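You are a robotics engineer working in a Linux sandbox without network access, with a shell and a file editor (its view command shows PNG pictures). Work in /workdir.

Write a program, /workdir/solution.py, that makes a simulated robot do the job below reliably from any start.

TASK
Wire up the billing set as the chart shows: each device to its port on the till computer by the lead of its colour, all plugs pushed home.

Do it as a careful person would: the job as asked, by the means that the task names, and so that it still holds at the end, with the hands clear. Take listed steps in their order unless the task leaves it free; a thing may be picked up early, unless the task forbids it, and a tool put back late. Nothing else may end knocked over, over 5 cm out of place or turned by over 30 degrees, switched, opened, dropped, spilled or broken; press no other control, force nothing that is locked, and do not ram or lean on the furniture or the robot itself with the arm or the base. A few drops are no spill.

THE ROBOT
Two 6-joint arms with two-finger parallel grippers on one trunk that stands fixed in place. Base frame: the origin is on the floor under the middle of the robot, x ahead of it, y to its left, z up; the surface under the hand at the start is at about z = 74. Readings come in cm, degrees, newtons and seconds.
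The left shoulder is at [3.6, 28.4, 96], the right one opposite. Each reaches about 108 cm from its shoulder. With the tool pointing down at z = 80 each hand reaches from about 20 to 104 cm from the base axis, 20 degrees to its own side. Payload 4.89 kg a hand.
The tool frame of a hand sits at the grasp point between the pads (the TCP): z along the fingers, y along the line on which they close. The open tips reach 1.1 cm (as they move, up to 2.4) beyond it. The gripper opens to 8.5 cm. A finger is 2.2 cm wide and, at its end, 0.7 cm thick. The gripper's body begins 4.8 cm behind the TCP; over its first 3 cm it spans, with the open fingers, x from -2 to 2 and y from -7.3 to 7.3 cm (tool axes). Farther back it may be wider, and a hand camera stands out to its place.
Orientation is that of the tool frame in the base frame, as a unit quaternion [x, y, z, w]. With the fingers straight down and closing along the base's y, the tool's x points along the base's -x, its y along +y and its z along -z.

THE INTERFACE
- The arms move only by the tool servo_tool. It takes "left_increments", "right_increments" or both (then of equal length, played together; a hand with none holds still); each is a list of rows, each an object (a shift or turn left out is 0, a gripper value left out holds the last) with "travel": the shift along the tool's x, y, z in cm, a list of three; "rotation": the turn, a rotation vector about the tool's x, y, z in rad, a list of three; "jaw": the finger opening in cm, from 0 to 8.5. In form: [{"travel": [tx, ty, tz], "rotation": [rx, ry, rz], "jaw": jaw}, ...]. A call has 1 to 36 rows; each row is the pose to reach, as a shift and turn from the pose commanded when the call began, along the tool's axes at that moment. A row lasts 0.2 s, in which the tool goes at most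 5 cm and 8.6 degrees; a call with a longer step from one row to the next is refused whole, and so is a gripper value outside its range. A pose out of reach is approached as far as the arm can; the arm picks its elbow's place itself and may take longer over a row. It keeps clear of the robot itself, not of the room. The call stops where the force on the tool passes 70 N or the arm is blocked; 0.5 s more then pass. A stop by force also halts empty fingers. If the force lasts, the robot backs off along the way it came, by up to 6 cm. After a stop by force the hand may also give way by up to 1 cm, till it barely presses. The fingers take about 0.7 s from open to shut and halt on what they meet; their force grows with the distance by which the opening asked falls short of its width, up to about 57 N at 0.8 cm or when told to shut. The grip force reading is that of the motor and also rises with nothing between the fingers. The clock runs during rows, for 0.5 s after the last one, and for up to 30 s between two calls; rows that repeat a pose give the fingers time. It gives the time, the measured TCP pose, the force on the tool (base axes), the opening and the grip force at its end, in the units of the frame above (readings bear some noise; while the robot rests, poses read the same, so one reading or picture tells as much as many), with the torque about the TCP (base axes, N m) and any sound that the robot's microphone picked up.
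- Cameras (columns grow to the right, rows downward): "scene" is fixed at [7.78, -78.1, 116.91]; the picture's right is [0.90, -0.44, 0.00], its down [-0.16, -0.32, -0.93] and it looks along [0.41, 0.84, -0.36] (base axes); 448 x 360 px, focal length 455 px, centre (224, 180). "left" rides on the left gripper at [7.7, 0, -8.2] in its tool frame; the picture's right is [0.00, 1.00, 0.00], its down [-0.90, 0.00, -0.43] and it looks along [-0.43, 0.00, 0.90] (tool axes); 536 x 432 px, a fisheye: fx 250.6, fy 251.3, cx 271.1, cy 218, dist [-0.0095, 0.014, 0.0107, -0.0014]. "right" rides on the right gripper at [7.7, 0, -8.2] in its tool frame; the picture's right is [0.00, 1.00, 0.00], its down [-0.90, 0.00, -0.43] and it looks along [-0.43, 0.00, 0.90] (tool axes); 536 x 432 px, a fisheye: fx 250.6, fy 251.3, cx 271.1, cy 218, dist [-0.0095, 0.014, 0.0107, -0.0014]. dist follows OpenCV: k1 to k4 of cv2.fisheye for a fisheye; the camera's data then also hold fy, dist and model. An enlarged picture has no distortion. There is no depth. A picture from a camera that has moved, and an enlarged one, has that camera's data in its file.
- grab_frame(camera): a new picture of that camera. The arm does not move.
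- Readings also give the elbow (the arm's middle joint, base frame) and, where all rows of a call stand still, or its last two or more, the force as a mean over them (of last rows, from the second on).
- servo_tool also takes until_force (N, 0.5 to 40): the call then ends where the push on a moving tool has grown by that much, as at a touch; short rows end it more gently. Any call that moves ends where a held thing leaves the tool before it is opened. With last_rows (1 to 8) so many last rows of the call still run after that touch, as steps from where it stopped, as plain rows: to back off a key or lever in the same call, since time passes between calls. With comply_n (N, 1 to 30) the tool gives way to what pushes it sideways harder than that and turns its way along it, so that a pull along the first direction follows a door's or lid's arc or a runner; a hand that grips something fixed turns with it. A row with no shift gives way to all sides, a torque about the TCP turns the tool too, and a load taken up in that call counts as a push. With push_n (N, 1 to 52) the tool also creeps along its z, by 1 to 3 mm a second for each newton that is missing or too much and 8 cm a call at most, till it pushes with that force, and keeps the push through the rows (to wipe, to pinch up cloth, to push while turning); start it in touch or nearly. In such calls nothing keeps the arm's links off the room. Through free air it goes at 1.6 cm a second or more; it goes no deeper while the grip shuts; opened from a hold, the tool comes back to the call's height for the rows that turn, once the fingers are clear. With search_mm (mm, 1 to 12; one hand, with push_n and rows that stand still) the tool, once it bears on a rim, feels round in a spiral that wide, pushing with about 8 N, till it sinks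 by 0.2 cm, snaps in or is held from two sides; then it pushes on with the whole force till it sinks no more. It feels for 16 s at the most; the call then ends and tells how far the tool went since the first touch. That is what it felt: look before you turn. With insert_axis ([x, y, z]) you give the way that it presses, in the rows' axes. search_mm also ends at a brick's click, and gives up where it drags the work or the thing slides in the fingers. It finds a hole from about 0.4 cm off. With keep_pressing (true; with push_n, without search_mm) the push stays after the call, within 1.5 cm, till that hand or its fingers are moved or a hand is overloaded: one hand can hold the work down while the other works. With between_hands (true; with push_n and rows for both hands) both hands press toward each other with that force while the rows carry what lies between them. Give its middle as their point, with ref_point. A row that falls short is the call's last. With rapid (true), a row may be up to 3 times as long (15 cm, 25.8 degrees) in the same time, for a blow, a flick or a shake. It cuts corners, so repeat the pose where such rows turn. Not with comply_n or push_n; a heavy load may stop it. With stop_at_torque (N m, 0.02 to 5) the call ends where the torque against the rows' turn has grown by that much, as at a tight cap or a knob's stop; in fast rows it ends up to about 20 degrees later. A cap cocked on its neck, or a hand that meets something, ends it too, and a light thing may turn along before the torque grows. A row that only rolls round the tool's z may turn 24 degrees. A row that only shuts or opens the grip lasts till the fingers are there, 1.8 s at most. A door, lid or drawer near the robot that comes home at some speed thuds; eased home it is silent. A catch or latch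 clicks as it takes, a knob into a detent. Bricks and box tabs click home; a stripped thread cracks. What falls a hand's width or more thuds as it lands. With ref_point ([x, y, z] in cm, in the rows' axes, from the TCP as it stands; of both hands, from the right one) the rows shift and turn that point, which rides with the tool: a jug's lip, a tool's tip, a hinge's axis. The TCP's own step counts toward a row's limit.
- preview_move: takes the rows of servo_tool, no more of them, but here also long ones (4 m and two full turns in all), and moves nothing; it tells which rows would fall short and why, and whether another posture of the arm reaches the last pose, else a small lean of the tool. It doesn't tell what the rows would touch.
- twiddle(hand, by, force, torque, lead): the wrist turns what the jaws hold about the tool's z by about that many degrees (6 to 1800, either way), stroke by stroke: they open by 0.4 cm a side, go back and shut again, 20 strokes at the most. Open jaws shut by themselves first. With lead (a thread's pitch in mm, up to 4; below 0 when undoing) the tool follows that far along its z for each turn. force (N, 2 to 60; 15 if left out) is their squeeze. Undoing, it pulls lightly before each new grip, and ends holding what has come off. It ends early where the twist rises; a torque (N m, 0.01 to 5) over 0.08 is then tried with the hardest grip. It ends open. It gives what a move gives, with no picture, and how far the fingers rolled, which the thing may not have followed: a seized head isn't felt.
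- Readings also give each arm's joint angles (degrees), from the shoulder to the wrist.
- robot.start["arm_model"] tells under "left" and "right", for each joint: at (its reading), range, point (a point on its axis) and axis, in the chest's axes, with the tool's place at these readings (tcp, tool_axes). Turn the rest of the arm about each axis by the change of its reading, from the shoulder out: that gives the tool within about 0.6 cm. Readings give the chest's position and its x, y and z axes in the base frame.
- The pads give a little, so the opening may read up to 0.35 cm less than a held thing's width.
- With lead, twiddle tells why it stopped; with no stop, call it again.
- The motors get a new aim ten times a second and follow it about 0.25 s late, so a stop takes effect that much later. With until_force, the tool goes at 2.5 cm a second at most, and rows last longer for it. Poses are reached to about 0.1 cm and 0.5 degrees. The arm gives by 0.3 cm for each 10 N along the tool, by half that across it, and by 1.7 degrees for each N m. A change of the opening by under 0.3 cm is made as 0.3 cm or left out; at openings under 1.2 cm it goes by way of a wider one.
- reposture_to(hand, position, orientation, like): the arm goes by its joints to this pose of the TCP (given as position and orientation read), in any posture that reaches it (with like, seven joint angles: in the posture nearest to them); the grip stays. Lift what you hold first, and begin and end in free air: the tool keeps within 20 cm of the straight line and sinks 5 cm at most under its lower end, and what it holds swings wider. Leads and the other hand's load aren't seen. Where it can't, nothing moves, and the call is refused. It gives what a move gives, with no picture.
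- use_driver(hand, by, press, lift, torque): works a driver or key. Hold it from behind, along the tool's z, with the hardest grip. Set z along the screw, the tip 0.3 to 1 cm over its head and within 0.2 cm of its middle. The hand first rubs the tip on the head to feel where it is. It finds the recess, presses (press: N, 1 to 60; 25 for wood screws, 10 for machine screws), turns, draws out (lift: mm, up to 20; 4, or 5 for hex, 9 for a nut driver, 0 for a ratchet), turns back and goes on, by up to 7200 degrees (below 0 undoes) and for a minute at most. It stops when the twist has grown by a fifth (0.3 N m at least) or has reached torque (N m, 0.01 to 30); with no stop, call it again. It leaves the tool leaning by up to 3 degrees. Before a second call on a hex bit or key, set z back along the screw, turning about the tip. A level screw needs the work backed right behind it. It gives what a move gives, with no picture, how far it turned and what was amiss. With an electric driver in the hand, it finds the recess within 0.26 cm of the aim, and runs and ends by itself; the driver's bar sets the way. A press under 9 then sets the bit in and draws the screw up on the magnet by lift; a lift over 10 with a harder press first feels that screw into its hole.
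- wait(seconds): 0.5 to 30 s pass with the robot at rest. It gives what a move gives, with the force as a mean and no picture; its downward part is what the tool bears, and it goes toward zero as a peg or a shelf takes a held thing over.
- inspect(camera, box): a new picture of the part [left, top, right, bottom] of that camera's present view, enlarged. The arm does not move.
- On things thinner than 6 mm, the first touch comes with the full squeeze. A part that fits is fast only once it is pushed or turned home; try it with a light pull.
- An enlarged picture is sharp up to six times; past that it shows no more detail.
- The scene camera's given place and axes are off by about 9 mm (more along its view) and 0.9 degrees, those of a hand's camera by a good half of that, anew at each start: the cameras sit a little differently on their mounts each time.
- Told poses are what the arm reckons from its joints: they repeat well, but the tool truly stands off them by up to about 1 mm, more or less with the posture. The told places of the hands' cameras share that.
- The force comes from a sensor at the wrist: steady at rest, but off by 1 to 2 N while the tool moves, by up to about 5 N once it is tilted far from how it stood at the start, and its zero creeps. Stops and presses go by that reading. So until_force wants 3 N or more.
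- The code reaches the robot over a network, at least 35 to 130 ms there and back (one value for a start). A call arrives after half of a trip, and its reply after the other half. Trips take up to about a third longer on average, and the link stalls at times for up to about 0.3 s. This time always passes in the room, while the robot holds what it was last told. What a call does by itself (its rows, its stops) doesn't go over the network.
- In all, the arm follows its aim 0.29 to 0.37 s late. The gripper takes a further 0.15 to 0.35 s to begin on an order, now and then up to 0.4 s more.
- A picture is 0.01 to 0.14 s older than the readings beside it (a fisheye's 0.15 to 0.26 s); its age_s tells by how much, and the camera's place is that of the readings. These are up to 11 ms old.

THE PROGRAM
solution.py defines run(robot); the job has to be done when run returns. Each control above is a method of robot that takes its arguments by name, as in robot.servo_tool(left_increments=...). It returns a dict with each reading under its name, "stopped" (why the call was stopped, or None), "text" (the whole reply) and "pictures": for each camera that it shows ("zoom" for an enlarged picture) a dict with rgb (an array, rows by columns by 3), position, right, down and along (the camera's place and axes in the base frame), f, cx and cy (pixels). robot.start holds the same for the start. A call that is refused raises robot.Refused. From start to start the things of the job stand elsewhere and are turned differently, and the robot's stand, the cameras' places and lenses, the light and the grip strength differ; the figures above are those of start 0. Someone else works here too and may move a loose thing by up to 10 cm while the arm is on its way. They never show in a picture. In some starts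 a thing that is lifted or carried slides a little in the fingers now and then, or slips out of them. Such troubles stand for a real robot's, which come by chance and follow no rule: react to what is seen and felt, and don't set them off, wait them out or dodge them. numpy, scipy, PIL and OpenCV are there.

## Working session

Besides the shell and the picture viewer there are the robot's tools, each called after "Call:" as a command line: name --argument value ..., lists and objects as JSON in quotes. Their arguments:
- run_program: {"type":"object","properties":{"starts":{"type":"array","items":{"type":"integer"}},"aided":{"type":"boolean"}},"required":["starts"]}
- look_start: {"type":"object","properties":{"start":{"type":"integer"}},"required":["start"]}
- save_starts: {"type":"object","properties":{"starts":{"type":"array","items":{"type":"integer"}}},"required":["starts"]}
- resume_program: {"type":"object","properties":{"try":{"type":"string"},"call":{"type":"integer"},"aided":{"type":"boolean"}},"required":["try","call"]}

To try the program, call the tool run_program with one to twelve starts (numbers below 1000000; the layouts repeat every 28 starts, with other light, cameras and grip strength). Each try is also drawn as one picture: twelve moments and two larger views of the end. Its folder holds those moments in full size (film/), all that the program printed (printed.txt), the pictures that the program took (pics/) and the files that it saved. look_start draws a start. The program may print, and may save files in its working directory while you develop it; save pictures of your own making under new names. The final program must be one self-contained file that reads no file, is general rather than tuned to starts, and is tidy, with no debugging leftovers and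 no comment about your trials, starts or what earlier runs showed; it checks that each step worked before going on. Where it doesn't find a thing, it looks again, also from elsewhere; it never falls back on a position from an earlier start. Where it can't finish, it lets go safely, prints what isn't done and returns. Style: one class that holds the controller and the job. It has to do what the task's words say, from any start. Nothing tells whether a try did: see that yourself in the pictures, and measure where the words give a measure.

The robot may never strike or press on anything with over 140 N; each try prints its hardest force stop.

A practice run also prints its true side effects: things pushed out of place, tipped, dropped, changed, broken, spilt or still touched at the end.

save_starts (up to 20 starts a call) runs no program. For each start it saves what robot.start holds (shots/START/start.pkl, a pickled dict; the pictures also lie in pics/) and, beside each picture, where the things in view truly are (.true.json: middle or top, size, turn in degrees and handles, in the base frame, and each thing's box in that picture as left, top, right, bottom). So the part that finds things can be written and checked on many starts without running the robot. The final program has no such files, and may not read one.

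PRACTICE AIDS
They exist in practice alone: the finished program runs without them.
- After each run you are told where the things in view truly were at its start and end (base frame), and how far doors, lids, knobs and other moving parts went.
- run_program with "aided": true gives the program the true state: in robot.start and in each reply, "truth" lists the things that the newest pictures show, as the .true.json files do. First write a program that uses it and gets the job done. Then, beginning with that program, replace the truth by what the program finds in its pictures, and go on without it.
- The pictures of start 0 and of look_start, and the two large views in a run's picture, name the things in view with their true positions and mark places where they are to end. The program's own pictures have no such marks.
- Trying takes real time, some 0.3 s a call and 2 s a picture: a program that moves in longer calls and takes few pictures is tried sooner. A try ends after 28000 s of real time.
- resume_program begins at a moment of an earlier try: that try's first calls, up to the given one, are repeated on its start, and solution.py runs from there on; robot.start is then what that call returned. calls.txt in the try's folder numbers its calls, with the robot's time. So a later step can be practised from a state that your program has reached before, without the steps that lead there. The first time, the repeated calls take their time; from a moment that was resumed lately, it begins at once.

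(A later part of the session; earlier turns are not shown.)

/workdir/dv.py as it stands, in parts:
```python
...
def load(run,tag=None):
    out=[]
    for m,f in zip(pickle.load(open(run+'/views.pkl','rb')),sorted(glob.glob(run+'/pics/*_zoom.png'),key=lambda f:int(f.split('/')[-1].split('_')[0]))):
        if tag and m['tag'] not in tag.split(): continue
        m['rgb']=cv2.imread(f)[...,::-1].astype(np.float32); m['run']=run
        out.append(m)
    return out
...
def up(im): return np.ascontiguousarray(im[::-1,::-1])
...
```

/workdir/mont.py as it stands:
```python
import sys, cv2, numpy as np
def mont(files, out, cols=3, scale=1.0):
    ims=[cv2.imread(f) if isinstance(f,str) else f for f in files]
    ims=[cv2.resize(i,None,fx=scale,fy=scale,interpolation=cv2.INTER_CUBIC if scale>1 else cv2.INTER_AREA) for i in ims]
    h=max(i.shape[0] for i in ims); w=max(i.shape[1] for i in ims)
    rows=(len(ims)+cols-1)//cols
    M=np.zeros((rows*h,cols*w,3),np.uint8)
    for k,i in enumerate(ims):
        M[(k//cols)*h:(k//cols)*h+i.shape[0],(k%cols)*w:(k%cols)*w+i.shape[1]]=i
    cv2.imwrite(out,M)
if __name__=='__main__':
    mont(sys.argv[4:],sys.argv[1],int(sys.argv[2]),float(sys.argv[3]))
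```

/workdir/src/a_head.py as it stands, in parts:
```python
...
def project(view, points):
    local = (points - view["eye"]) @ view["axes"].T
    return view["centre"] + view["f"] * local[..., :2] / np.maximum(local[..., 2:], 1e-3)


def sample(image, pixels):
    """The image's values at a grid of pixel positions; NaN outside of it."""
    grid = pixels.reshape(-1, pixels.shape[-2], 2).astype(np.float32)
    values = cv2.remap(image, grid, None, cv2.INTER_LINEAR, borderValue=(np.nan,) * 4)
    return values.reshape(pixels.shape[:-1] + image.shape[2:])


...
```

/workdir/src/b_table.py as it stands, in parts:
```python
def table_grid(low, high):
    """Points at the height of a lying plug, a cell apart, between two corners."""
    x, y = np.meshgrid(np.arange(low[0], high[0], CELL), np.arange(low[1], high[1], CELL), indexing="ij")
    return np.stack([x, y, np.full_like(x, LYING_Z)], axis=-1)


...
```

Call:
run_program --starts '[0]' --aided true

```text
start 0: the program ran to its end; ended at 627 s after 538 calls; force stops 0; side effects: none; picture: runs/013_start0/film.png
truly, at the start (base frame, cm): blue lead middle [42.8, 2.9, 74.3]; blue plug middle [37.6, 24.1, 74.5], turned 5.0 degrees; blue plug middle [48.9, -18.2, 74.5], turned -166.0 degrees; red lead middle [26.8, -5.5, 74.3]; red plug middle [27.2, 16.6, 74.5], turned -1.0 degrees; red plug middle [26.6, -27.6, 74.5], turned 179.0 degrees; green lead middle [39.9, -1.7, 74.4]; green plug middle [45.4, 19.6, 74.6], turned -15.0 degrees; green plug middle [39.6, -23.1, 74.6], turned -164.0 degrees; yellow lead middle [31.8, -3.5, 74.3]; yellow plug middle [31.6, 18.8, 74.7], turned 1.0 degrees; yellow plug middle [32.0, -25.8, 74.7], turned -179.0 degrees; white lead middle [37.0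, -7.2, 74.3]; white plug middle [37.2, 14.9, 74.6], turned -1.0 degrees; white plug middle [36.8, -29.3, 74.6], turned 179.0 degrees; bar code reader middle [59.2, 15.8, 80.7], turned -90.0 degrees
truly, at the end (base frame, cm): blue lead middle [42.8, 6.7, 74.9]; blue plug middle [49.9, 22.4, 76.1], turned -52.0 degrees; blue plug middle [50.0, 4.8, 76.1], turned -87.0 degrees; red lead middle [40.3, 14.2, 75.2]; red plug middle [53.0, 15.8, 76.2], turned -91.0 degrees; red plug middle [50.0, 8.9, 76.3], turned -90.0 degrees; green lead middle [42.0, -8.2, 75.2]; green plug middle [50.0, -3.1, 76.1], turned -89.0 degrees; green plug middle [53.1, -15.0, 76.2], turned -88.0 degrees; yellow lead middle [39.4, -16.1, 75.0]; yellow plug middle [50.3, -7.0, 76.2], turned -90.0 degrees; yellow plug middle [51.3, -23.4, 76.2], turned -90.0 degrees; white lead middle [42.9, -13.3, 75.1]; white plug middle [50.0, 0.9, 76.3], turned -89.0 degrees; white plug middle [50.6, -30.8, 76.2], turned -93.0 degrees; slotted upright middle [53.5, 40.8, 86.2], turned -90.0 degrees
```

```bash
cd /workdir; cat runs/013*/log.txt | sed 's/  */ /g' | cut -c1-330
```

```text
[11 12s] mount left [-0.27 -0.15 0.19 -0. -0.01 0.01] [51.42 0.23 0.03] 0.01
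[13 16s] device red 0.92 [54.39 15.82 -0.4 ] 0.01
[13 16s] device blue 0.99 [51.39 26.8 0.64] 0.02
[21 26s] mount right [ 0.46 -0.65 0.51 0.01 -0.02 0. ] [51.35 0.15 -0.09] 0.01
[23 30s] device white 0.99 [ 50.14 -31.02 -0.72] 0.01
[23 30s] device green 0.75 [ 54.48 -14.92 1.56] 0.02
[23 30s] device yellow 0.93 [ 52.45 -23.43 0.01] 0.01
[26 32s] survey {r:([27.3 16.6 90. ] [ 26.8 -27.5 -93. ]) b:([37.6 24.1 94. ] [ 49. -18.3 -76. ]) w:([37.4 15. 89. ] [ 36.9 -29.4 -91. ]) g:([45.4 19.7 72. ] [ 39.7 -23.1 -74. ]) y:([31.6 18.6 92. ] [ 32.1 -25.6 -89. ])}
[26 32s] trouble {r:9.99 b:10.77 w:8.37 g:5.42 y:7.94}
[30 36s] close left green [45.42 19.68 72. ] ([45.38 19.78 76. ])
[31 36s] close right green [ 39.72 -23.12 -74. ] ([ 39.65 -23.15 -74. ])
[34 41s] grasp {left:(2.00 0.01 76.73 [0.5 0.2 0.8]) right:(2.00 -0.00 77.00 [0.4 0.9 1.2])}
[35 42s] carry green {}
[39 49s] rim green device 0.99 [-0.19 -0.01 0. ]
[41 51s] rim green device 0.98 [-0.07 -0.02 0. ]
[50 61s] push green device True [0.04 0. 0.03] -0.96:-0 -0.62:4 -0.40:9 -0.33:12 -0.18:18 -0.17:21 0.14:18 0.32:20 [-20.4 -0.4 5.2] [0.32 0.1 0.01]
[57 71s] rim green till 0.99 [0.05 0.11 0. ]
[59 72s] rim green till 0.99 [-0.05 0. 0. ]
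[73 88s] push green till True [-0.06 0. -0.02] -0.95:0 -0.58:2 -0.38:9 -0.32:12 -0.20:17 -0.12:20 -0.08:24 -0.06:35 -0.04:37 0.10:39 0.13:45 0.30:48 0.81:39 [-38.6 2.7 4.7] [ 0.81 0.07 -0.08]
[80 96s] survey {r:([27.3 16.7 90. ] [ 26.8 -27.5 -93. ]) b:([37.6 24.2 94. ] [ 49. -18.3 -76. ]) w:([37.4 15. 89. ] [ 36.9 -29.4 -89. ]) y:([31.6 18.6 92. ] [ 32.1 -25.7 -89. ])}
[80 96s] trouble {r:5.76 b:3.25 w:6.42 y:6.02}
[84 100s] close left blue [37.62 24.18 94. ] ([37.48 24.21 94. ])
[85 100s] close right blue [ 48.95 -18.25 -76. ] ([ 48.92 -18.29 -76. ])
[88 105s] grasp {left:(1.67 0.05 76.73 [-0.2 -0.2 0.8]) right:(1.67 -0.01 76.73 [-0.5 0.7 1.7])}
[89 106s] carry blue {g:0.80}
[90 108s] SHORT carry stopped in row 4 (right hand): the held thing left the tool; the commanded pose is now the measured one {left:([29.75 24.15 81.74] [33.9 23.92 81.18] [0.2 1.1 0.8]) right:([ 29.75 -18.25 81.74] [ 39.79 -18.03 81.23] [0.2 0.6 0. ])}
[94 115s] rim blue device 0.99 [-0.04 0.03 0. ]
[96 116s] rim blue device 0.99 [0.03 0. 0. ]
[103 124s] push blue device True [ 0.06 0.01 -0.02] -0.96:0 -0.71:5 -0.45:11 -0.32:15 -0.27:18 0.12:15 [-15.2 0.3 2.7] [ 0.12 -0.06 -0.07]
[107 129s] lay down (right)
[114 142s] survey {r:([27.3 16.6 90. ] [ 26.8 -27.5 -93. ]) b:([ 41.6 -7.9 -71. ]) w:([37.3 14.9 89. ] [ 36.9 -29.4 -91. ]) y:([31.6 18.6 92. ] [ 32.1 -25.7 -89. ])}
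[114 142s] trouble {r:5.73 b:-1.02 w:7.57 y:4.02}
[117 145s] close left blue [ 41.55 -7.85 -71. ] ([ 41.55 -8.02 -72. ])
[120 150s] grasp {left:(1.67 -0.00 76.73 [ 0.6 -0.4 1.5])}
[121 152s] carry blue {g:0.60}
[125 158s] rim blue till 0.99 [-0.7 0.13 0. ]
[127 159s] rim blue till 0.99 [-0. -0.05 0. ]
[133 166s] push blue till True [ 0.05 0.06 -0.01] -0.92:0 -0.64:4 -0.44:12 -0.34:16 -0.05:14 [-13.8 -0.3 3.2] [-0.05 -0.07 0.01]
[140 173s] survey {r:([27.3 16.7 90. ] [ 26.7 -27.5 -93. ]) w:([38.7 14.9 83. ] [ 36.9 -29.4 -88. ]) y:([31.6 18.6 92. ] [ 32.1 -25.7 -90. ])}
[140 173s] trouble {r:6.99 w:1.41 y:1.95}
[144 177s] close left white [38.65 14.95 83. ] ([38.52 14.98 84. ])
[145 177s] close right white [ 36.85 -29.39 -88. ] ([ 36.82 -29.42 -89. ])
[148 182s] grasp {left:(1.28 0.02 76.73 [-0.2 0.1 1.4]) right:(1.31 0.07 76.73 [0.6 0.6 0.8])}
[149 184s] carry white {b:0.60 g:0.40}
[154 192s] rim white device 0.99 [-0.16 0.01 0. ]
[156 193s] rim white device 0.99 [0. 0. 0.]
[168 208s] push white device True [ 0.05 0.03 -0.02] -0.95:-1 -0.61:3 -0.29:6 -0.01:5 0.55:4 0.96:3 1.33:5 1.69:10 1.70:18 1.96:14 2.09:17 [-16.8 0. 7. ] [ 2.09 -0.02 0.07]
[175 217s] rim white till 0.74 [-1.13 0.78 0. ]
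[177 218s] rim white till 0.99 [ 0.03 -0.02 0. ]
[187 229s] push white till True [-0.01 0.05 -0.02] -1.00:-0 -0.63:3 -0.38:9 -0.24:9 -0.02:10 0.22:12 0.45:10 0.61:13 0.83:13 [-13. 0.9 3. ] [ 0.83 -0.02 0.02]
[194 236s] survey {r:([27.3 16.6 90. ] [ 26.8 -27.5 -93. ]) y:([31.6 18.6 92. ] [ 32.1 -25.7 -89. ])}
[194 236s] trouble {r:4.28 y:1.92}
[198 240s] close left yellow [31.58 18.61 92. ] ([31.48 18.75 92. ])
[199 240s] close right yellow [ 32.12 -25.65 -89. ] ([ 32.02 -25.75 -89. ])
[202 245s] grasp {left:(1.60 0.02 76.73 [0. 0.5 0.2]) right:(1.60 -0.01 76.73 [0.9 1. 0.8])}
[203 247s] carry yellow {}
[207 253s] rim yellow device 0.99 [-0.18 0.02 0. ]
[209 255s] rim yellow device 0.98 [-0.02 0.02 0. ]
[218 265s] push yellow device True [ 0.06 -0. 0.06] -1.33:-0 -0.88:1 -0.62:7 -0.37:3 -0.25:14 -0.14:17 -0.13:22 0.31:16 [-16.4 0.8 4.3] [ 0.31 0.01 -0.03]
[225 274s] rim yellow till 0.99 [-0.3 0.07 0. ]
[227 276s] rim yellow till 0.99 [-0.03 0.01 0. ]
[239 289s] push yellow till True [ 0.02 -0.02 0.02] -1.36:-1 -0.89:0 -0.65:5 -0.28:7 -0.06:6 0.19:6 0.24:10 0.33:14 0.44:18 0.45:22 0.86:17 [-17.2 -2.3 -1.2] [ 0.86 -0.22 -0.01]
[246 297s] survey {r:([27.3 16.7 90. ] [ 26.8 -27.4 -93. ])}
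[246 297s] trouble {r:2.46}
[250 301s] close left red [27.25 16.68 90. ] ([27.15 16.71 90. ])
[251 301s] close right red [ 26.75 -27.42 -93. ] ([ 26.58 -27.52 -92. ])
[254 306s] grasp {left:(1.67 -0.01 76.73 [0.2 1. 0.9]) right:(1.67 0.08 76.73 [0.8 0.8 0.6])}
[255 308s] carry red {}
[259 315s] rim red device 0.99 [-0.01 0.02 0. ]
[261 316s] rim red device 0.99 [-0.01 -0.01 0. ]
[271 327s] push red device False [-0. -0.08 -0.01] -1.23:9 -1.16:15 -1.09:20 -0.98:25 -0.94:29 -0.87:34 -0.83:41 -0.78:44 -0.77:53 [-53. -2.9 8.9] [-0.77 -0.02 0.11]
[274 330s] rim red device 0.99 [0.13 0.01 0. ]
[276 332s] rim red device 0.99 [-0. -0.03 0. ]
[286 343s] push red device False [ 0.02 0.02 -0.06] -1.33:11 -1.27:15 -1.20:20 -1.12:26 -1.02:32 -0.97:35 -0.94:41 -0.94:48 -0.93:55 [-54.6 -3.7 9.9] [-0.93 -0.07 0.16]
[289 346s] rim red device 0.99 [-0.01 0.03 0. ]
[291 347s] rim red device 0.99 [0.01 0.02 0. ]
[300 358s] push red device False [ 0.11 -0.03 -0.05] -1.42:14 -1.37:18 -1.26:23 -1.18:28 -1.13:34 -1.06:38 -0.99:46 -0.97:53 [-52.6 -3.4 13.1] [-0.97 -0.12 0.36]
[303 361s] rim red device 0.99 [0.02 0.01 0. ]
[305 362s] rim red device 0.99 [-0.08 0. 0. ]
[315 373s] push red device False [ 0.03 0.03 -0.11] -1.34:11 -1.29:16 -1.21:21 -1.14:27 -1.09:33 -1.03:36 -0.97:42 -0.92:47 -0.86:53 [-53.1 -3.3 6.2] [-0.86 -0.05 0.13]
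[316 375s] lay down (left right)
[323 387s] survey {r:([43.3 16. 13. ] [ 35.6 -11.4 -18. ])}
[323 387s] trouble {r:4.17}
[326 390s] close left red [43.28 16.01 13. ] ([43.45 16.05 12. ])
[329 394s] grasp {left:(1.76 -0.01 77.00 [0.3 0.1 0.9])}
[330 396s] carry red {}
[334 400s] rim red device 0.99 [ 0.01 -0. 0. ]
[336 401s] rim red device 0.99 [0.03 0.02 0. ]
[346 412s] push red device False [0.17 0.08 0.03] -1.49:15 -1.42:20 -1.35:24 -1.30:31 -1.18:34 -1.13:40 -1.03:45 -0.91:50 -0.86:55 [-54.7 -3.7 12.8] [-0.86 -0.12 0.4 ]
[349 416s] rim red device 0.99 [ 0.02 -0.01 0. ]
[351 417s] rim red device 0.99 [-0.02 -0.01 0. ]
[361 428s] push red device False [ 0.09 0.04 -0.08] -1.43:14 -1.39:20 -1.30:26 -1.25:30 -1.15:36 -1.10:40 -0.98:44 -0.93:49 -0.85:54 [-54.5 -6.9 9.6] [-0.85 -0.25 0.3 ]
[364 432s] rim red device 0.99 [0. 0. 0.]
[366 433s] rim red device 0.99 [0. 0. 0.]
[376 444s] push red device False [0.12 0.01 0.01] -1.49:15 -1.44:20 -1.36:25 -1.31:30 -1.19:35 -1.14:40 -1.00:44 -0.87:48 -0.80:52 [-52. -12.7 11.1] [-0.8 -0.38 0.4 ]
[379 448s] rim red device 0.99 [ 0.02 -0.01 0. ]
[381 449s] rim red device 0.99 [-0.02 0.03 0. ]
[391 460s] push red device False [ 0.04 0.01 -0.05] -1.31:14 -1.25:17 -1.21:24 -1.12:28 -1.04:35 -0.98:38 -0.93:45 -0.83:49 -0.78:54 [-54.1 -15.1 6.6] [-0.78 -0.41 0.11]
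[392 462s] lay down (left)
[399 470s] survey {r:([43.2 16. -2. ] [ 35.9 -11.7 -47. ])}
[399 470s] trouble {r:4.91}
[402 472s] close left red [43.15 16.01 -2. ] ([43.32 15.98 -3. ])
[405 477s] grasp {left:(1.76 0.08 77.00 [0.4 0.4 0.8])}
[406 478s] carry red {}
[410 483s] rim red device 0.99 [-0. -0.01 0. ]
[412 484s] rim red device 0.99 [-0.01 -0.02 0. ]
[424 497s] push red device False [ 0.01 -0. -0.03] -1.20:10 -1.15:14 -1.03:18 -0.92:22 -0.75:27 -0.66:29 -0.58:34 -0.50:38 -0.48:43 -0.48:50 -0.41:52 [-52.5 -8.8 13. ] [-0.41 -0.4 0.26]
[427 501s] rim red device 0.99 [0. 0.07 0. ]
[429 502s] rim red device 0.98 [0.07 0.09 0. ]
[441 516s] push red device False [ 0.03 -0.07 -0.01] -0.87:0 -0.70:9 -0.57:10 -0.55:14 -0.52:23 -0.51:25 -0.50:30 -0.50:38 -0.49:44 -0.45:49 -0.45:58 [-57.8 -6.5 12.4] [-0.45 -0.26 0.09]
[444 519s] rim red device 0.99 [-0.08 -0.06 0. ]
[446 521s] rim red device 0.98 [ 0.01 -0. 0. ]
[457 533s] push red device False [-0. -0.05 -0.03] -0.94:1 -0.51:1 -0.42:10 -0.41:18 -0.41:25 -0.40:31 -0.40:38 -0.39:45 -0.33:48 -0.33:54 [-53.8 -2.2 11.3] [-0.33 -0.13 -0. ]
[460 537s] rim red device 0.99 [0.03 0.01 0. ]
[462 538s] rim red device 0.94 [-0.03 -0.01 0. ]
[474 552s] push red device False [-0.03 -0.03 -0.03] -1.00:-1 -0.54:0 -0.37:8 -0.36:14 -0.35:20 -0.32:28 -0.29:33 -0.28:36 -0.24:41 -0.20:49 -0.19:54 [-53.7 -4.7 11.4] [-0.19 -0.25 0.08]
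[475 554s] lay down (left)
[482 562s] survey {r:([42.7 16.2 -1. ] [ 35.9 -11.8 -51. ])}
[482 562s] trouble {r:4.50}
[485 564s] close left red [42.65 16.21 -1. ] ([42.65 16.25 -2. ])
[488 569s] grasp {left:(1.67 -0.01 76.73 [ 0.6 -0.3 1. ])}
[489 570s] carry red {}
[493 575s] rim red device 0.99 [ 0.04 -0.01 0. ]
[495 576s] rim red device 0.99 [-0.03 -0.04 0. ]
[502 584s] push red device True [ 0.02 0.02 -0.06] -0.99:-0 -0.64:5 -0.37:10 -0.26:14 -0.25:17 -0.01:20 [-19.9 -3.3 3.8] [-0.01 -0.14 0.04]
[509 592s] survey {r:([ 35.9 -11.8 -52. ])}
[509 592s] trouble {r:-1.06}
[512 595s] close left red [ 35.92 -11.75 -52. ] ([ 36.05 -12.09 -49. ])
[515 600s] grasp {left:(1.73 0.02 77.00 [0.3 0.4 0.9])}
[516 601s] carry red {}
[520 607s] rim red till 0.99 [-0.18 -0.22 0. ]
[522 608s] rim red till 0.99 [-0.02 0.01 0. ]
[530 617s] push red till True [0.03 0.03 0.05] -0.98:0 -0.59:3 -0.34:9 -0.27:14 -0.19:19 -0.17:22 0.18:19 [-19. -1.2 -0.1] [ 0.18 -0.04 -0.17]
[537 624s] survey {}
[538 627s] END ()
```

View /workdir/runs/013_start0/film.png

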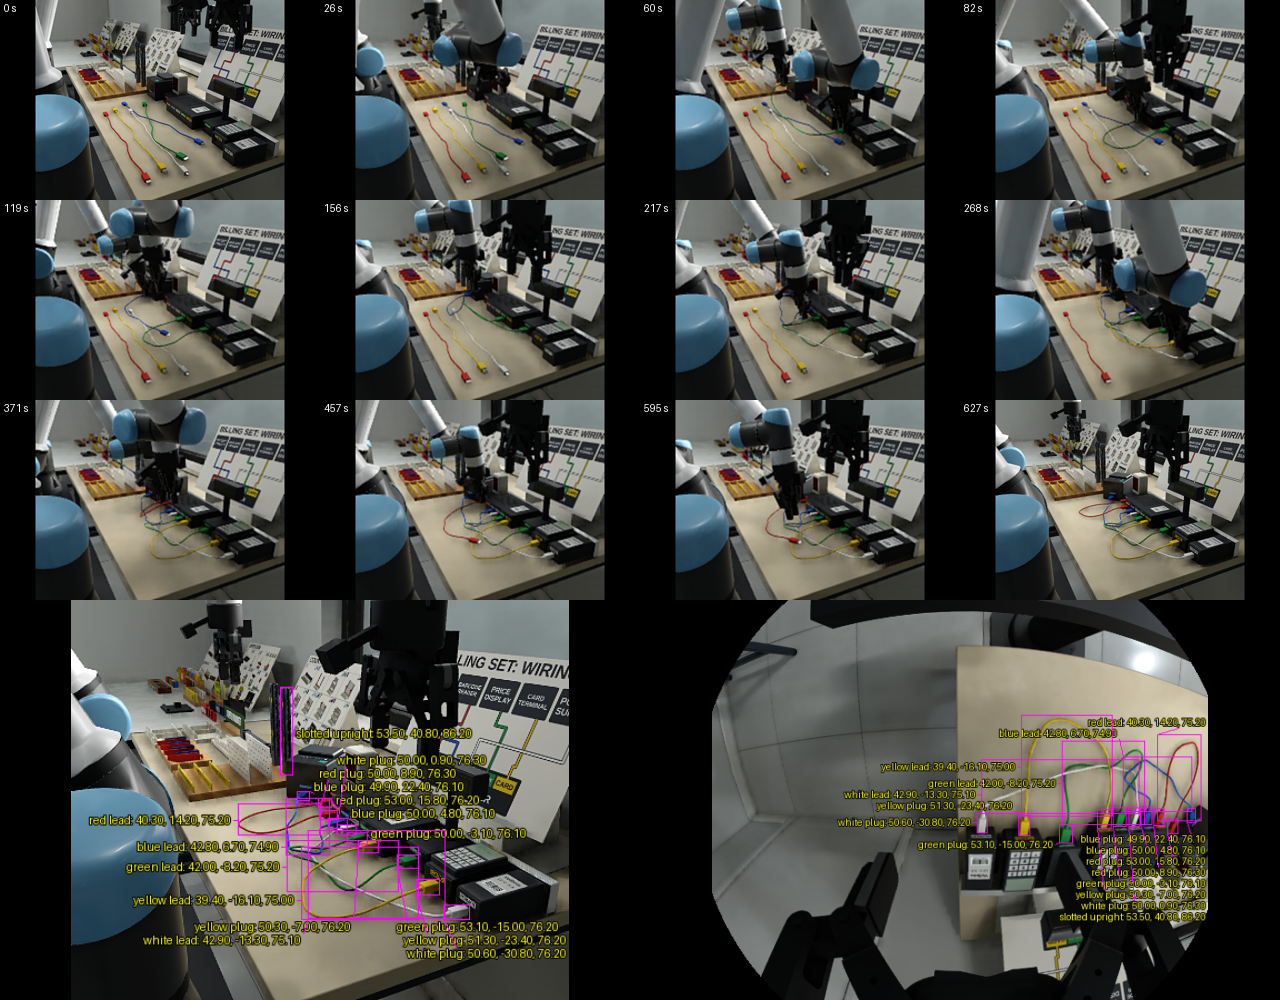

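```bash
cd /workdir; cat >> dv.py <<'E'
def tops(r,scale=.9,cols=2,out='view/a.png',sel=None):
    V=load(r,'survey'); ims=[]
    for k,(a,b) in enumerate(zip(V[::2],V[1::2])):
        if sel and k not in sel: continue
        t=a['counter']; G=table_grid(t[:2]-[31,38],t[:2]+[8,36])
        im=np.where((G[...,1]>t[1]-3)[...,None],*[sample(v['rgb'],project(v,G)) for v in(a,b)])
        im=up(np.nan_to_num(im).astype(np.uint8)[...,::-1]); cv2.putText(im,f"{r.split('_')[-1]} n{a['n']}",(5,380),0,.7,(0,0,255),2); ims.append(im)
    if out: mont(ims,out,cols,scale)
    return ims
E
python3 -c "
from dv import *
tops('runs/013_start0',.75,3)"
```

```text
(no output)
```

View /workdir/view/a.png

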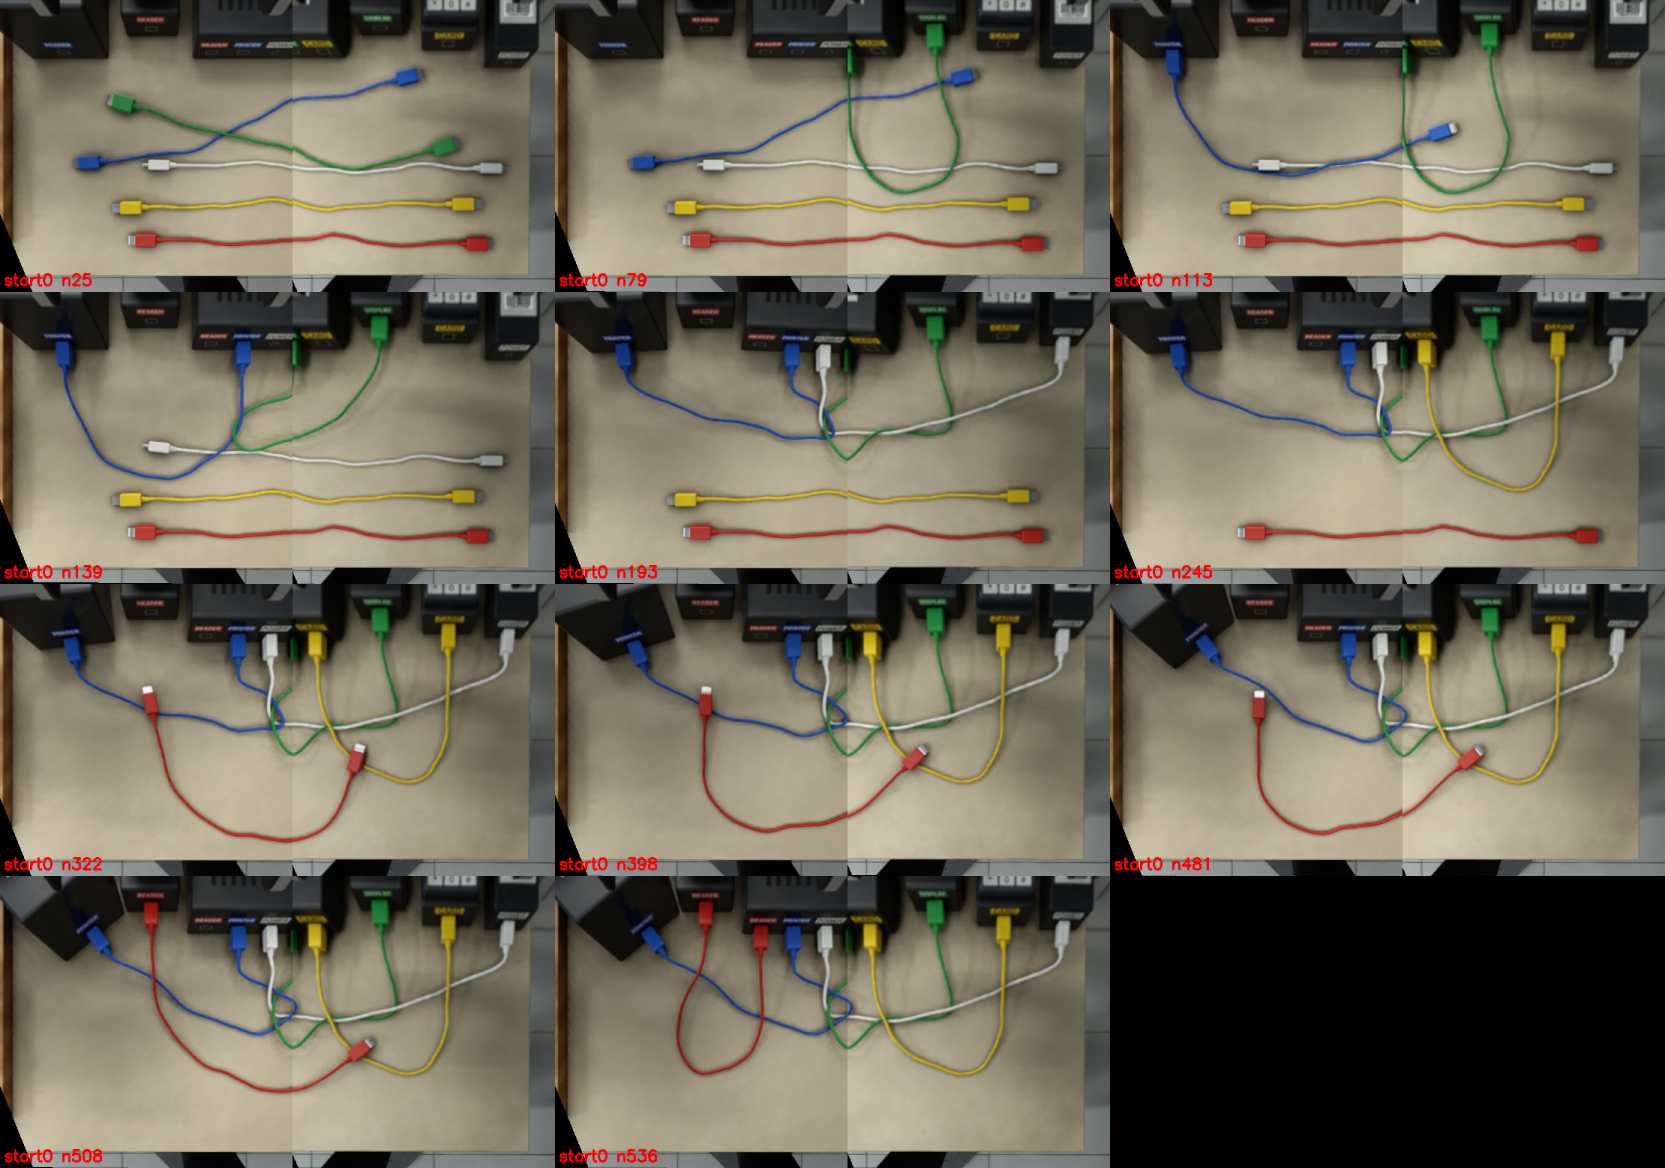

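```bash
cd /workdir && ls && cat mk.sh && wc -l src/* && cat src/a_head.py
```

```text
ba.npy
ba2.npy
dv.py
e1.py
e2.py
e3.py
e4.py
e5.py
e6.py
e7.py
e8.py
he_0.npy
he_16.npy
lab1.py
lib.py
meas.py
meas2.py
meas3.py
meas4.py
meas5.py
mk.sh
mont.py
pics
runs
shots
solution.py
src
start0
t1.py
t2.py
view
#!/bin/bash
cat src/[a-z]_*.py $1 > solution.py; python3 -c "import solution"
  258 src/a_head.py
  116 src/b_table.py
  100 src/b_ugrip.py
  152 src/c_core.py
  333 src/d_job.py
   47 src/z_dev.py
 1006 total
"""Wire up the billing set: each device to its port on the till, by the lead of its colour.

Lengths are in cm and angles in degrees, in the base frame unless a name says otherwise.
A "place" is (x, y, yaw) on the table. A plug's yaw points along its tip, a socket's into it.
"""
import itertools

import cv2
import numpy as np
from scipy.optimize import least_squares
from scipy.sparse import coo_matrix
from scipy.sparse.csgraph import dijkstra
from scipy.spatial.transform import Rotation

HANDS = ("left", "right")
SIDE = {"left": 1, "right": -1}
OTHER = {"left": "right", "right": "left"}
UP = np.array([0.0, 0.0, 1.0])

# The billing set. Every socket sits under a label in the colour of its lead.
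TABLE_Z, SOCKET_Z, LABEL_Z = 74.0, 76.2, 77.7
LABEL_SIZE = (3.35, 0.97)
PORTS = {"red": 8.0, "blue": 4.0, "white": 0.0, "green": -4.0, "yellow": -8.0}
COLOURS = tuple(PORTS)
DEVICE = {"red": "reader", "blue": "printer", "white": "power supply", "green": "display",
          "yellow": "card terminal"}
DEVICE_HAND = {"red": "left", "blue": "left", "white": "right", "green": "right", "yellow": "right"}
LABEL_CHROMA = {"red": (0.55, -0.05), "blue": (-0.2, 0.35), "white": (0.0, 0.0),
                "green": (-0.4, -0.35), "yellow": (0.15, -1.1)}
RIM = {"red": (1.4, 0.63), "blue": (1.4, 0.63), "white": (0.72, 0.72), "green": (1.6, 0.63),
       "yellow": (1.37, 0.965)}
# Housings as blocks of (setback from the face, depth, width, height).
BLOCKS = {"till": [(0, 12.6, 20.8, 5.4)], "blue": [(0, 12.5, 10.5, 10.7)],
          "red": [(0, 9.5, 7, 5.4), (2.5, 6, 7, 13.5)],
          "green": [(0, 9.5, 7, 5.4), (2.5, 5, 12, 18)],
          "yellow": [(0, 11.5, 6.8, 5.9)], "white": [(0, 12, 5.2, 4.8)]}

# Plugs as (width, thickness, length of the metal tip).
PLUG = {"red": (1.7, 1.1, 0.9), "blue": (1.7, 1.1, 0.9), "white": (1.3, 1.3, 0.9),
        "green": (2.0, 1.2, 0.9), "yellow": (1.6, 1.4, 1.3)}
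BODY, CABLE = 2.8, 0.4
LEAD_SPAN = 44.0
LYING_Z = TABLE_Z + 0.6
CELL = 0.1

# The gripper.
CAMERA_IN_TOOL = np.array([7.7, 0.0, -8.2])
FINGERTIP = 2.43
TILT = 9.0
ARM_BASE = {hand: np.array([6.0, SIDE[hand] * 42.0]) for hand in HANDS}


def heading(yaw):
    """The level unit vector that points at this yaw."""
    return np.array([np.cos(np.radians(yaw)), np.sin(np.radians(yaw)), 0.0])


def wrap(angle):
    return (angle + 180) % 360 - 180


def level_axes(yaw):
    """Columns ahead, left and up of something that stands level at this yaw."""
    return np.stack([heading(yaw), heading(yaw + 90), UP], axis=1)


def tool_axes(yaw, tilt):
    """Fingers down and leaning towards yaw by tilt, with the camera behind them."""
    lean = Rotation.from_euler("y", -tilt, degrees=True).as_matrix()
    return level_axes(yaw) @ lean @ np.diag([-1.0, 1.0, -1.0])


def located(place, z, local):
    """Points given as (ahead, left, up) of a place at height z."""
    return np.array([place[0], place[1], z]) + np.asarray(local, float) @ level_axes(place[2]).T


def beside(place, offset):
    """The place that lies this far to the left of another."""
    return np.array([*located(place, 0, [0, offset, 0])[:2], place[2]])


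def viewpoint(target, distance, yaw, tilt, off_axis=24):
    """The tool's pose that shows a point from this distance, clear of the fingers."""
    axes = tool_axes(yaw, tilt)
    eye = target - distance * tool_axes(yaw, tilt + off_axis)[:, 2]
    return eye - axes @ CAMERA_IN_TOOL, axes


def remounted(view, mount):
    """The view with its camera shifted by mount[:3] and turned by mount[3:], in tool axes."""
    tool = view["tool"][1]
    turn = Rotation.from_rotvec(tool @ mount[3:]).as_matrix()
    return {**view, "eye": view["told"][0] + tool @ mount[:3], "axes": view["told"][1] @ turn.T}


def project(view, points):
    local = (points - view["eye"]) @ view["axes"].T
    return view["centre"] + view["f"] * local[..., :2] / np.maximum(local[..., 2:], 1e-3)


def sample(image, pixels):
    """The image's values at a grid of pixel positions; NaN outside of it."""
    grid = pixels.reshape(-1, pixels.shape[-2], 2).astype(np.float32)
    values = cv2.remap(image, grid, None, cv2.INTER_LINEAR, borderValue=(np.nan,) * 4)
    return values.reshape(pixels.shape[:-1] + image.shape[2:])


def tint(rgb, colour):
    """How strongly each pixel shows this colour."""
    red, green, blue = np.moveaxis(rgb, -1, 0)
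    if colour == "white":
        return rgb.min(axis=-1)
    return {"red": red - (green + blue) / 2, "blue": blue - (red + green) / 2,
            "green": green - (red + blue) / 2, "yellow": (red + green) / 2 - blue}[colour]


def chroma(rgb):
    """Colour without brightness: the logarithms of red and blue over green."""
    level = np.log(rgb + 8)
    return level[..., [0, 2]] - level[..., [1]]


def label_maps(view, place, reach):
    """Try a label at each point of a grid round a place.

    Gives the points, how much brighter a label there is than its surround, and its chroma.
    """
    step = 0.1
    ahead, left = np.meshgrid(np.arange(-reach[0], reach[0], 0.2),
                              np.arange(-reach[1], reach[1], step), indexing="ij")
    points = located(place, LABEL_Z, np.stack([ahead, left, 0 * left], axis=-1))

    def band(*heights):
        return np.mean([sample(view["rgb"], project(view, points + UP * z)) for z in heights], 0)

    def patch(image, width, offset=0.0):
        count = int(width / step) | 1
        mean = cv2.filter2D(image, -1, np.full((1, count), 1 / count))
        return np.roll(mean, round(offset / step), axis=1)

    upper, lower = band(0.15, 0.33), band(-0.15, -0.33)
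    middle = (upper + lower) / 2
    inside = np.array([patch(middle, 1, offset) for offset in (-1.1, 0, 1.1)]
                      + [patch(upper, 3), patch(lower, 3)])
    around = np.array([patch(band(0.8), 3), patch(band(-0.8, -0.95), 3),
                       patch(middle, 0.3, 2), patch(middle, 0.3, -2)])
    contrast = np.log((inside.max(-1).min(0) + 15) / (around.max(-1).max(0) + 15))
    contrast[:, :22] = contrast[:, -22:] = np.nan
    return points, contrast, chroma(inside.mean(0))


def find_labels(view, place, reach, row, shades, turns=(0, -8, 8, -18, 18)):
    """The best score and place of a row {colour: offset} of labels near a place."""
    best = (-np.inf, place)
    for turn in turns:
        yaw = place[2] + turn
        points, contrast, shade = label_maps(view, (*place[:2], yaw), np.add(reach, (0, 2.2)))
        total = 0
        for colour, offset in row.items():
            miss = np.linalg.norm(shade - shades[colour], axis=-1)
            score = np.tanh(2 * contrast) * np.exp(-(miss / (0.2 + 0.4 * np.hypot(*shades[colour]))) ** 2)
            score = np.fmax(score, 0)
            give = np.ones((2 * round(abs(offset) / 3) + 1, 2 * round(abs(offset)) + 1), np.uint8)
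            score = 0.8 * cv2.dilate(score, give) + 0.2 * score
            total = total + np.roll(score, -round(offset / 0.1), axis=1)
        index = np.unravel_index(total.argmax(), total.shape)
        if total[index] > best[0]:
            best = (total[index], np.array([*points[index][:2], yaw]))
    return best


def find_edges(view, image, segments, span):
    """Look for the outline of a bright thing across the given segments (n, 2, 3).

    The segments run anticlockwise as the camera sees them. Gives for each a pixel on the
    outermost strong edge, the outward normal there, and the edge's steepness.
    """
    ends = project(view, segments)
    along = ends[:, 1] - ends[:, 0]
    normal = along[:, ::-1] * (-1, 1) / np.linalg.norm(along, axis=1, keepdims=True)
    line = ends[:, :1] + np.linspace(0, 1, 16)[:, None] * along[:, None]
    offsets = np.linspace(span, -span, 61)
    profile = sample(image, line[:, :, None] + offsets[:, None] * normal[:, None, None]).mean(1)
    slope = np.nan_to_num(np.gradient(profile, axis=1)) / (span / 30)
    found = np.zeros(len(slope))
    for k, rise in enumerate(slope):
        first = peak = np.argmax(rise >= 0.6 * rise.max())
        while peak + 1 < len(rise) and rise[peak + 1] >= 0.6 * rise.max():
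            peak += 1
        found[k] = np.average(offsets[first:peak + 1],
                              weights=np.maximum(rise[first:peak + 1] - 0.6 * rise.max(), 1e-6))
    return ends.mean(1) + found[:, None] * normal, normal, slope.max(1)


def edge_misses(view, segments, edges):
    """How far, in pixels, each segment lies from the edge that was found for it."""
    return ((project(view, segments.mean(1)) - edges[0]) * edges[1]).sum(1)


def label_outline(place):
    """Eight segments on a label's edge."""
    w, h = np.divide(LABEL_SIZE, 2)
    stops = np.linspace(0.2 - w, w - 0.2, 4)
    half = [((0, a, h), (0, b, h)) for a, b in zip(stops, stops[1:])]
    half = np.array(half + [((0, w, h - 0.15), (0, w, 0.15 - h))])
    return located(place, LABEL_Z, np.concatenate([half, -half]))


def label_edges(view, place, colour, slack):
    """The edges of a label that is expected within slack of a place."""
    span = slack * view["f"] / np.linalg.norm(located(place, LABEL_Z, [0, 0, 0]) - view["eye"])
    return find_edges(view, tint(view["rgb"], colour), label_outline(place), span)


def fit_label(view, place, colour):
    """Refine a label's place by its edges; gives the place and the misfit in cm."""
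    scale = np.linalg.norm(located(place, LABEL_Z, [0, 0, 0]) - view["eye"]) / view["f"]
    for slack in (0.35, 0.22):
        edges = label_edges(view, place, colour, slack)
        fit = least_squares(lambda trial: edge_misses(view, label_outline(trial), edges) * scale,
                            place, loss="soft_l1", f_scale=0.03)
        place = fit.x
    return place, np.median(abs(fit.fun))


def label_shade(view, place):
    """The mean chroma of the label at a place."""
    left, up = np.meshgrid(np.linspace(-1.5, 1.5, 31), (-0.33, -0.15, 0.15, 0.33))
    points = located(place, LABEL_Z, np.stack([0 * left, left, up], axis=-1))
    return chroma(sample(view["rgb"], project(view, points)).mean((0, 1)))


def fit_mount(views, places):
    """Fit a camera's mount and the till's place to views of the till's labels.

    Each view may also be a little off by itself. Gives the mount, the place and the misfit in cm.
    """
    sightings = [{} for _ in views]
    for (view, place, edges), colour in itertools.product(zip(views, places, sightings), COLOURS):
        score, label = find_labels(view, beside(place, PORTS[colour]), (2.5, 1.5), {colour: 0},
                                   LABEL_CHROMA, turns=(0,))
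        if score > 0.15:
            edges[colour] = label_edges(view, fit_label(view, label, colour)[0], colour, 0.25)

    def misses(trial):
        errors, own = [], trial[9:].reshape(-1, 6)
        for view, edges, extra in zip(views, sightings, own):
            view = remounted(view, trial[:6] + extra)
            scale = np.linalg.norm(located(trial[6:9], LABEL_Z, [0, 0, 0]) - view["eye"]) / view["f"]
            errors += [edge_misses(view, label_outline(beside(trial[6:9], PORTS[colour])), found) * scale
                       for colour, found in edges.items()]
        return np.concatenate(errors + [trial[:6] * np.repeat((0.01, 1.0), 3),
                                        (own * np.repeat((0.4, 12), 3)).ravel()])

    start = np.r_[np.zeros(6), np.mean(places, axis=0), np.zeros(6 * len(views))]
    fit = least_squares(misses, start, loss="soft_l1", f_scale=0.03, x_scale="jac")
    return fit.x[:6], fit.x[6:9], np.median(abs(fit.fun)) + abs(fit.x[9:]).max() / 10
```

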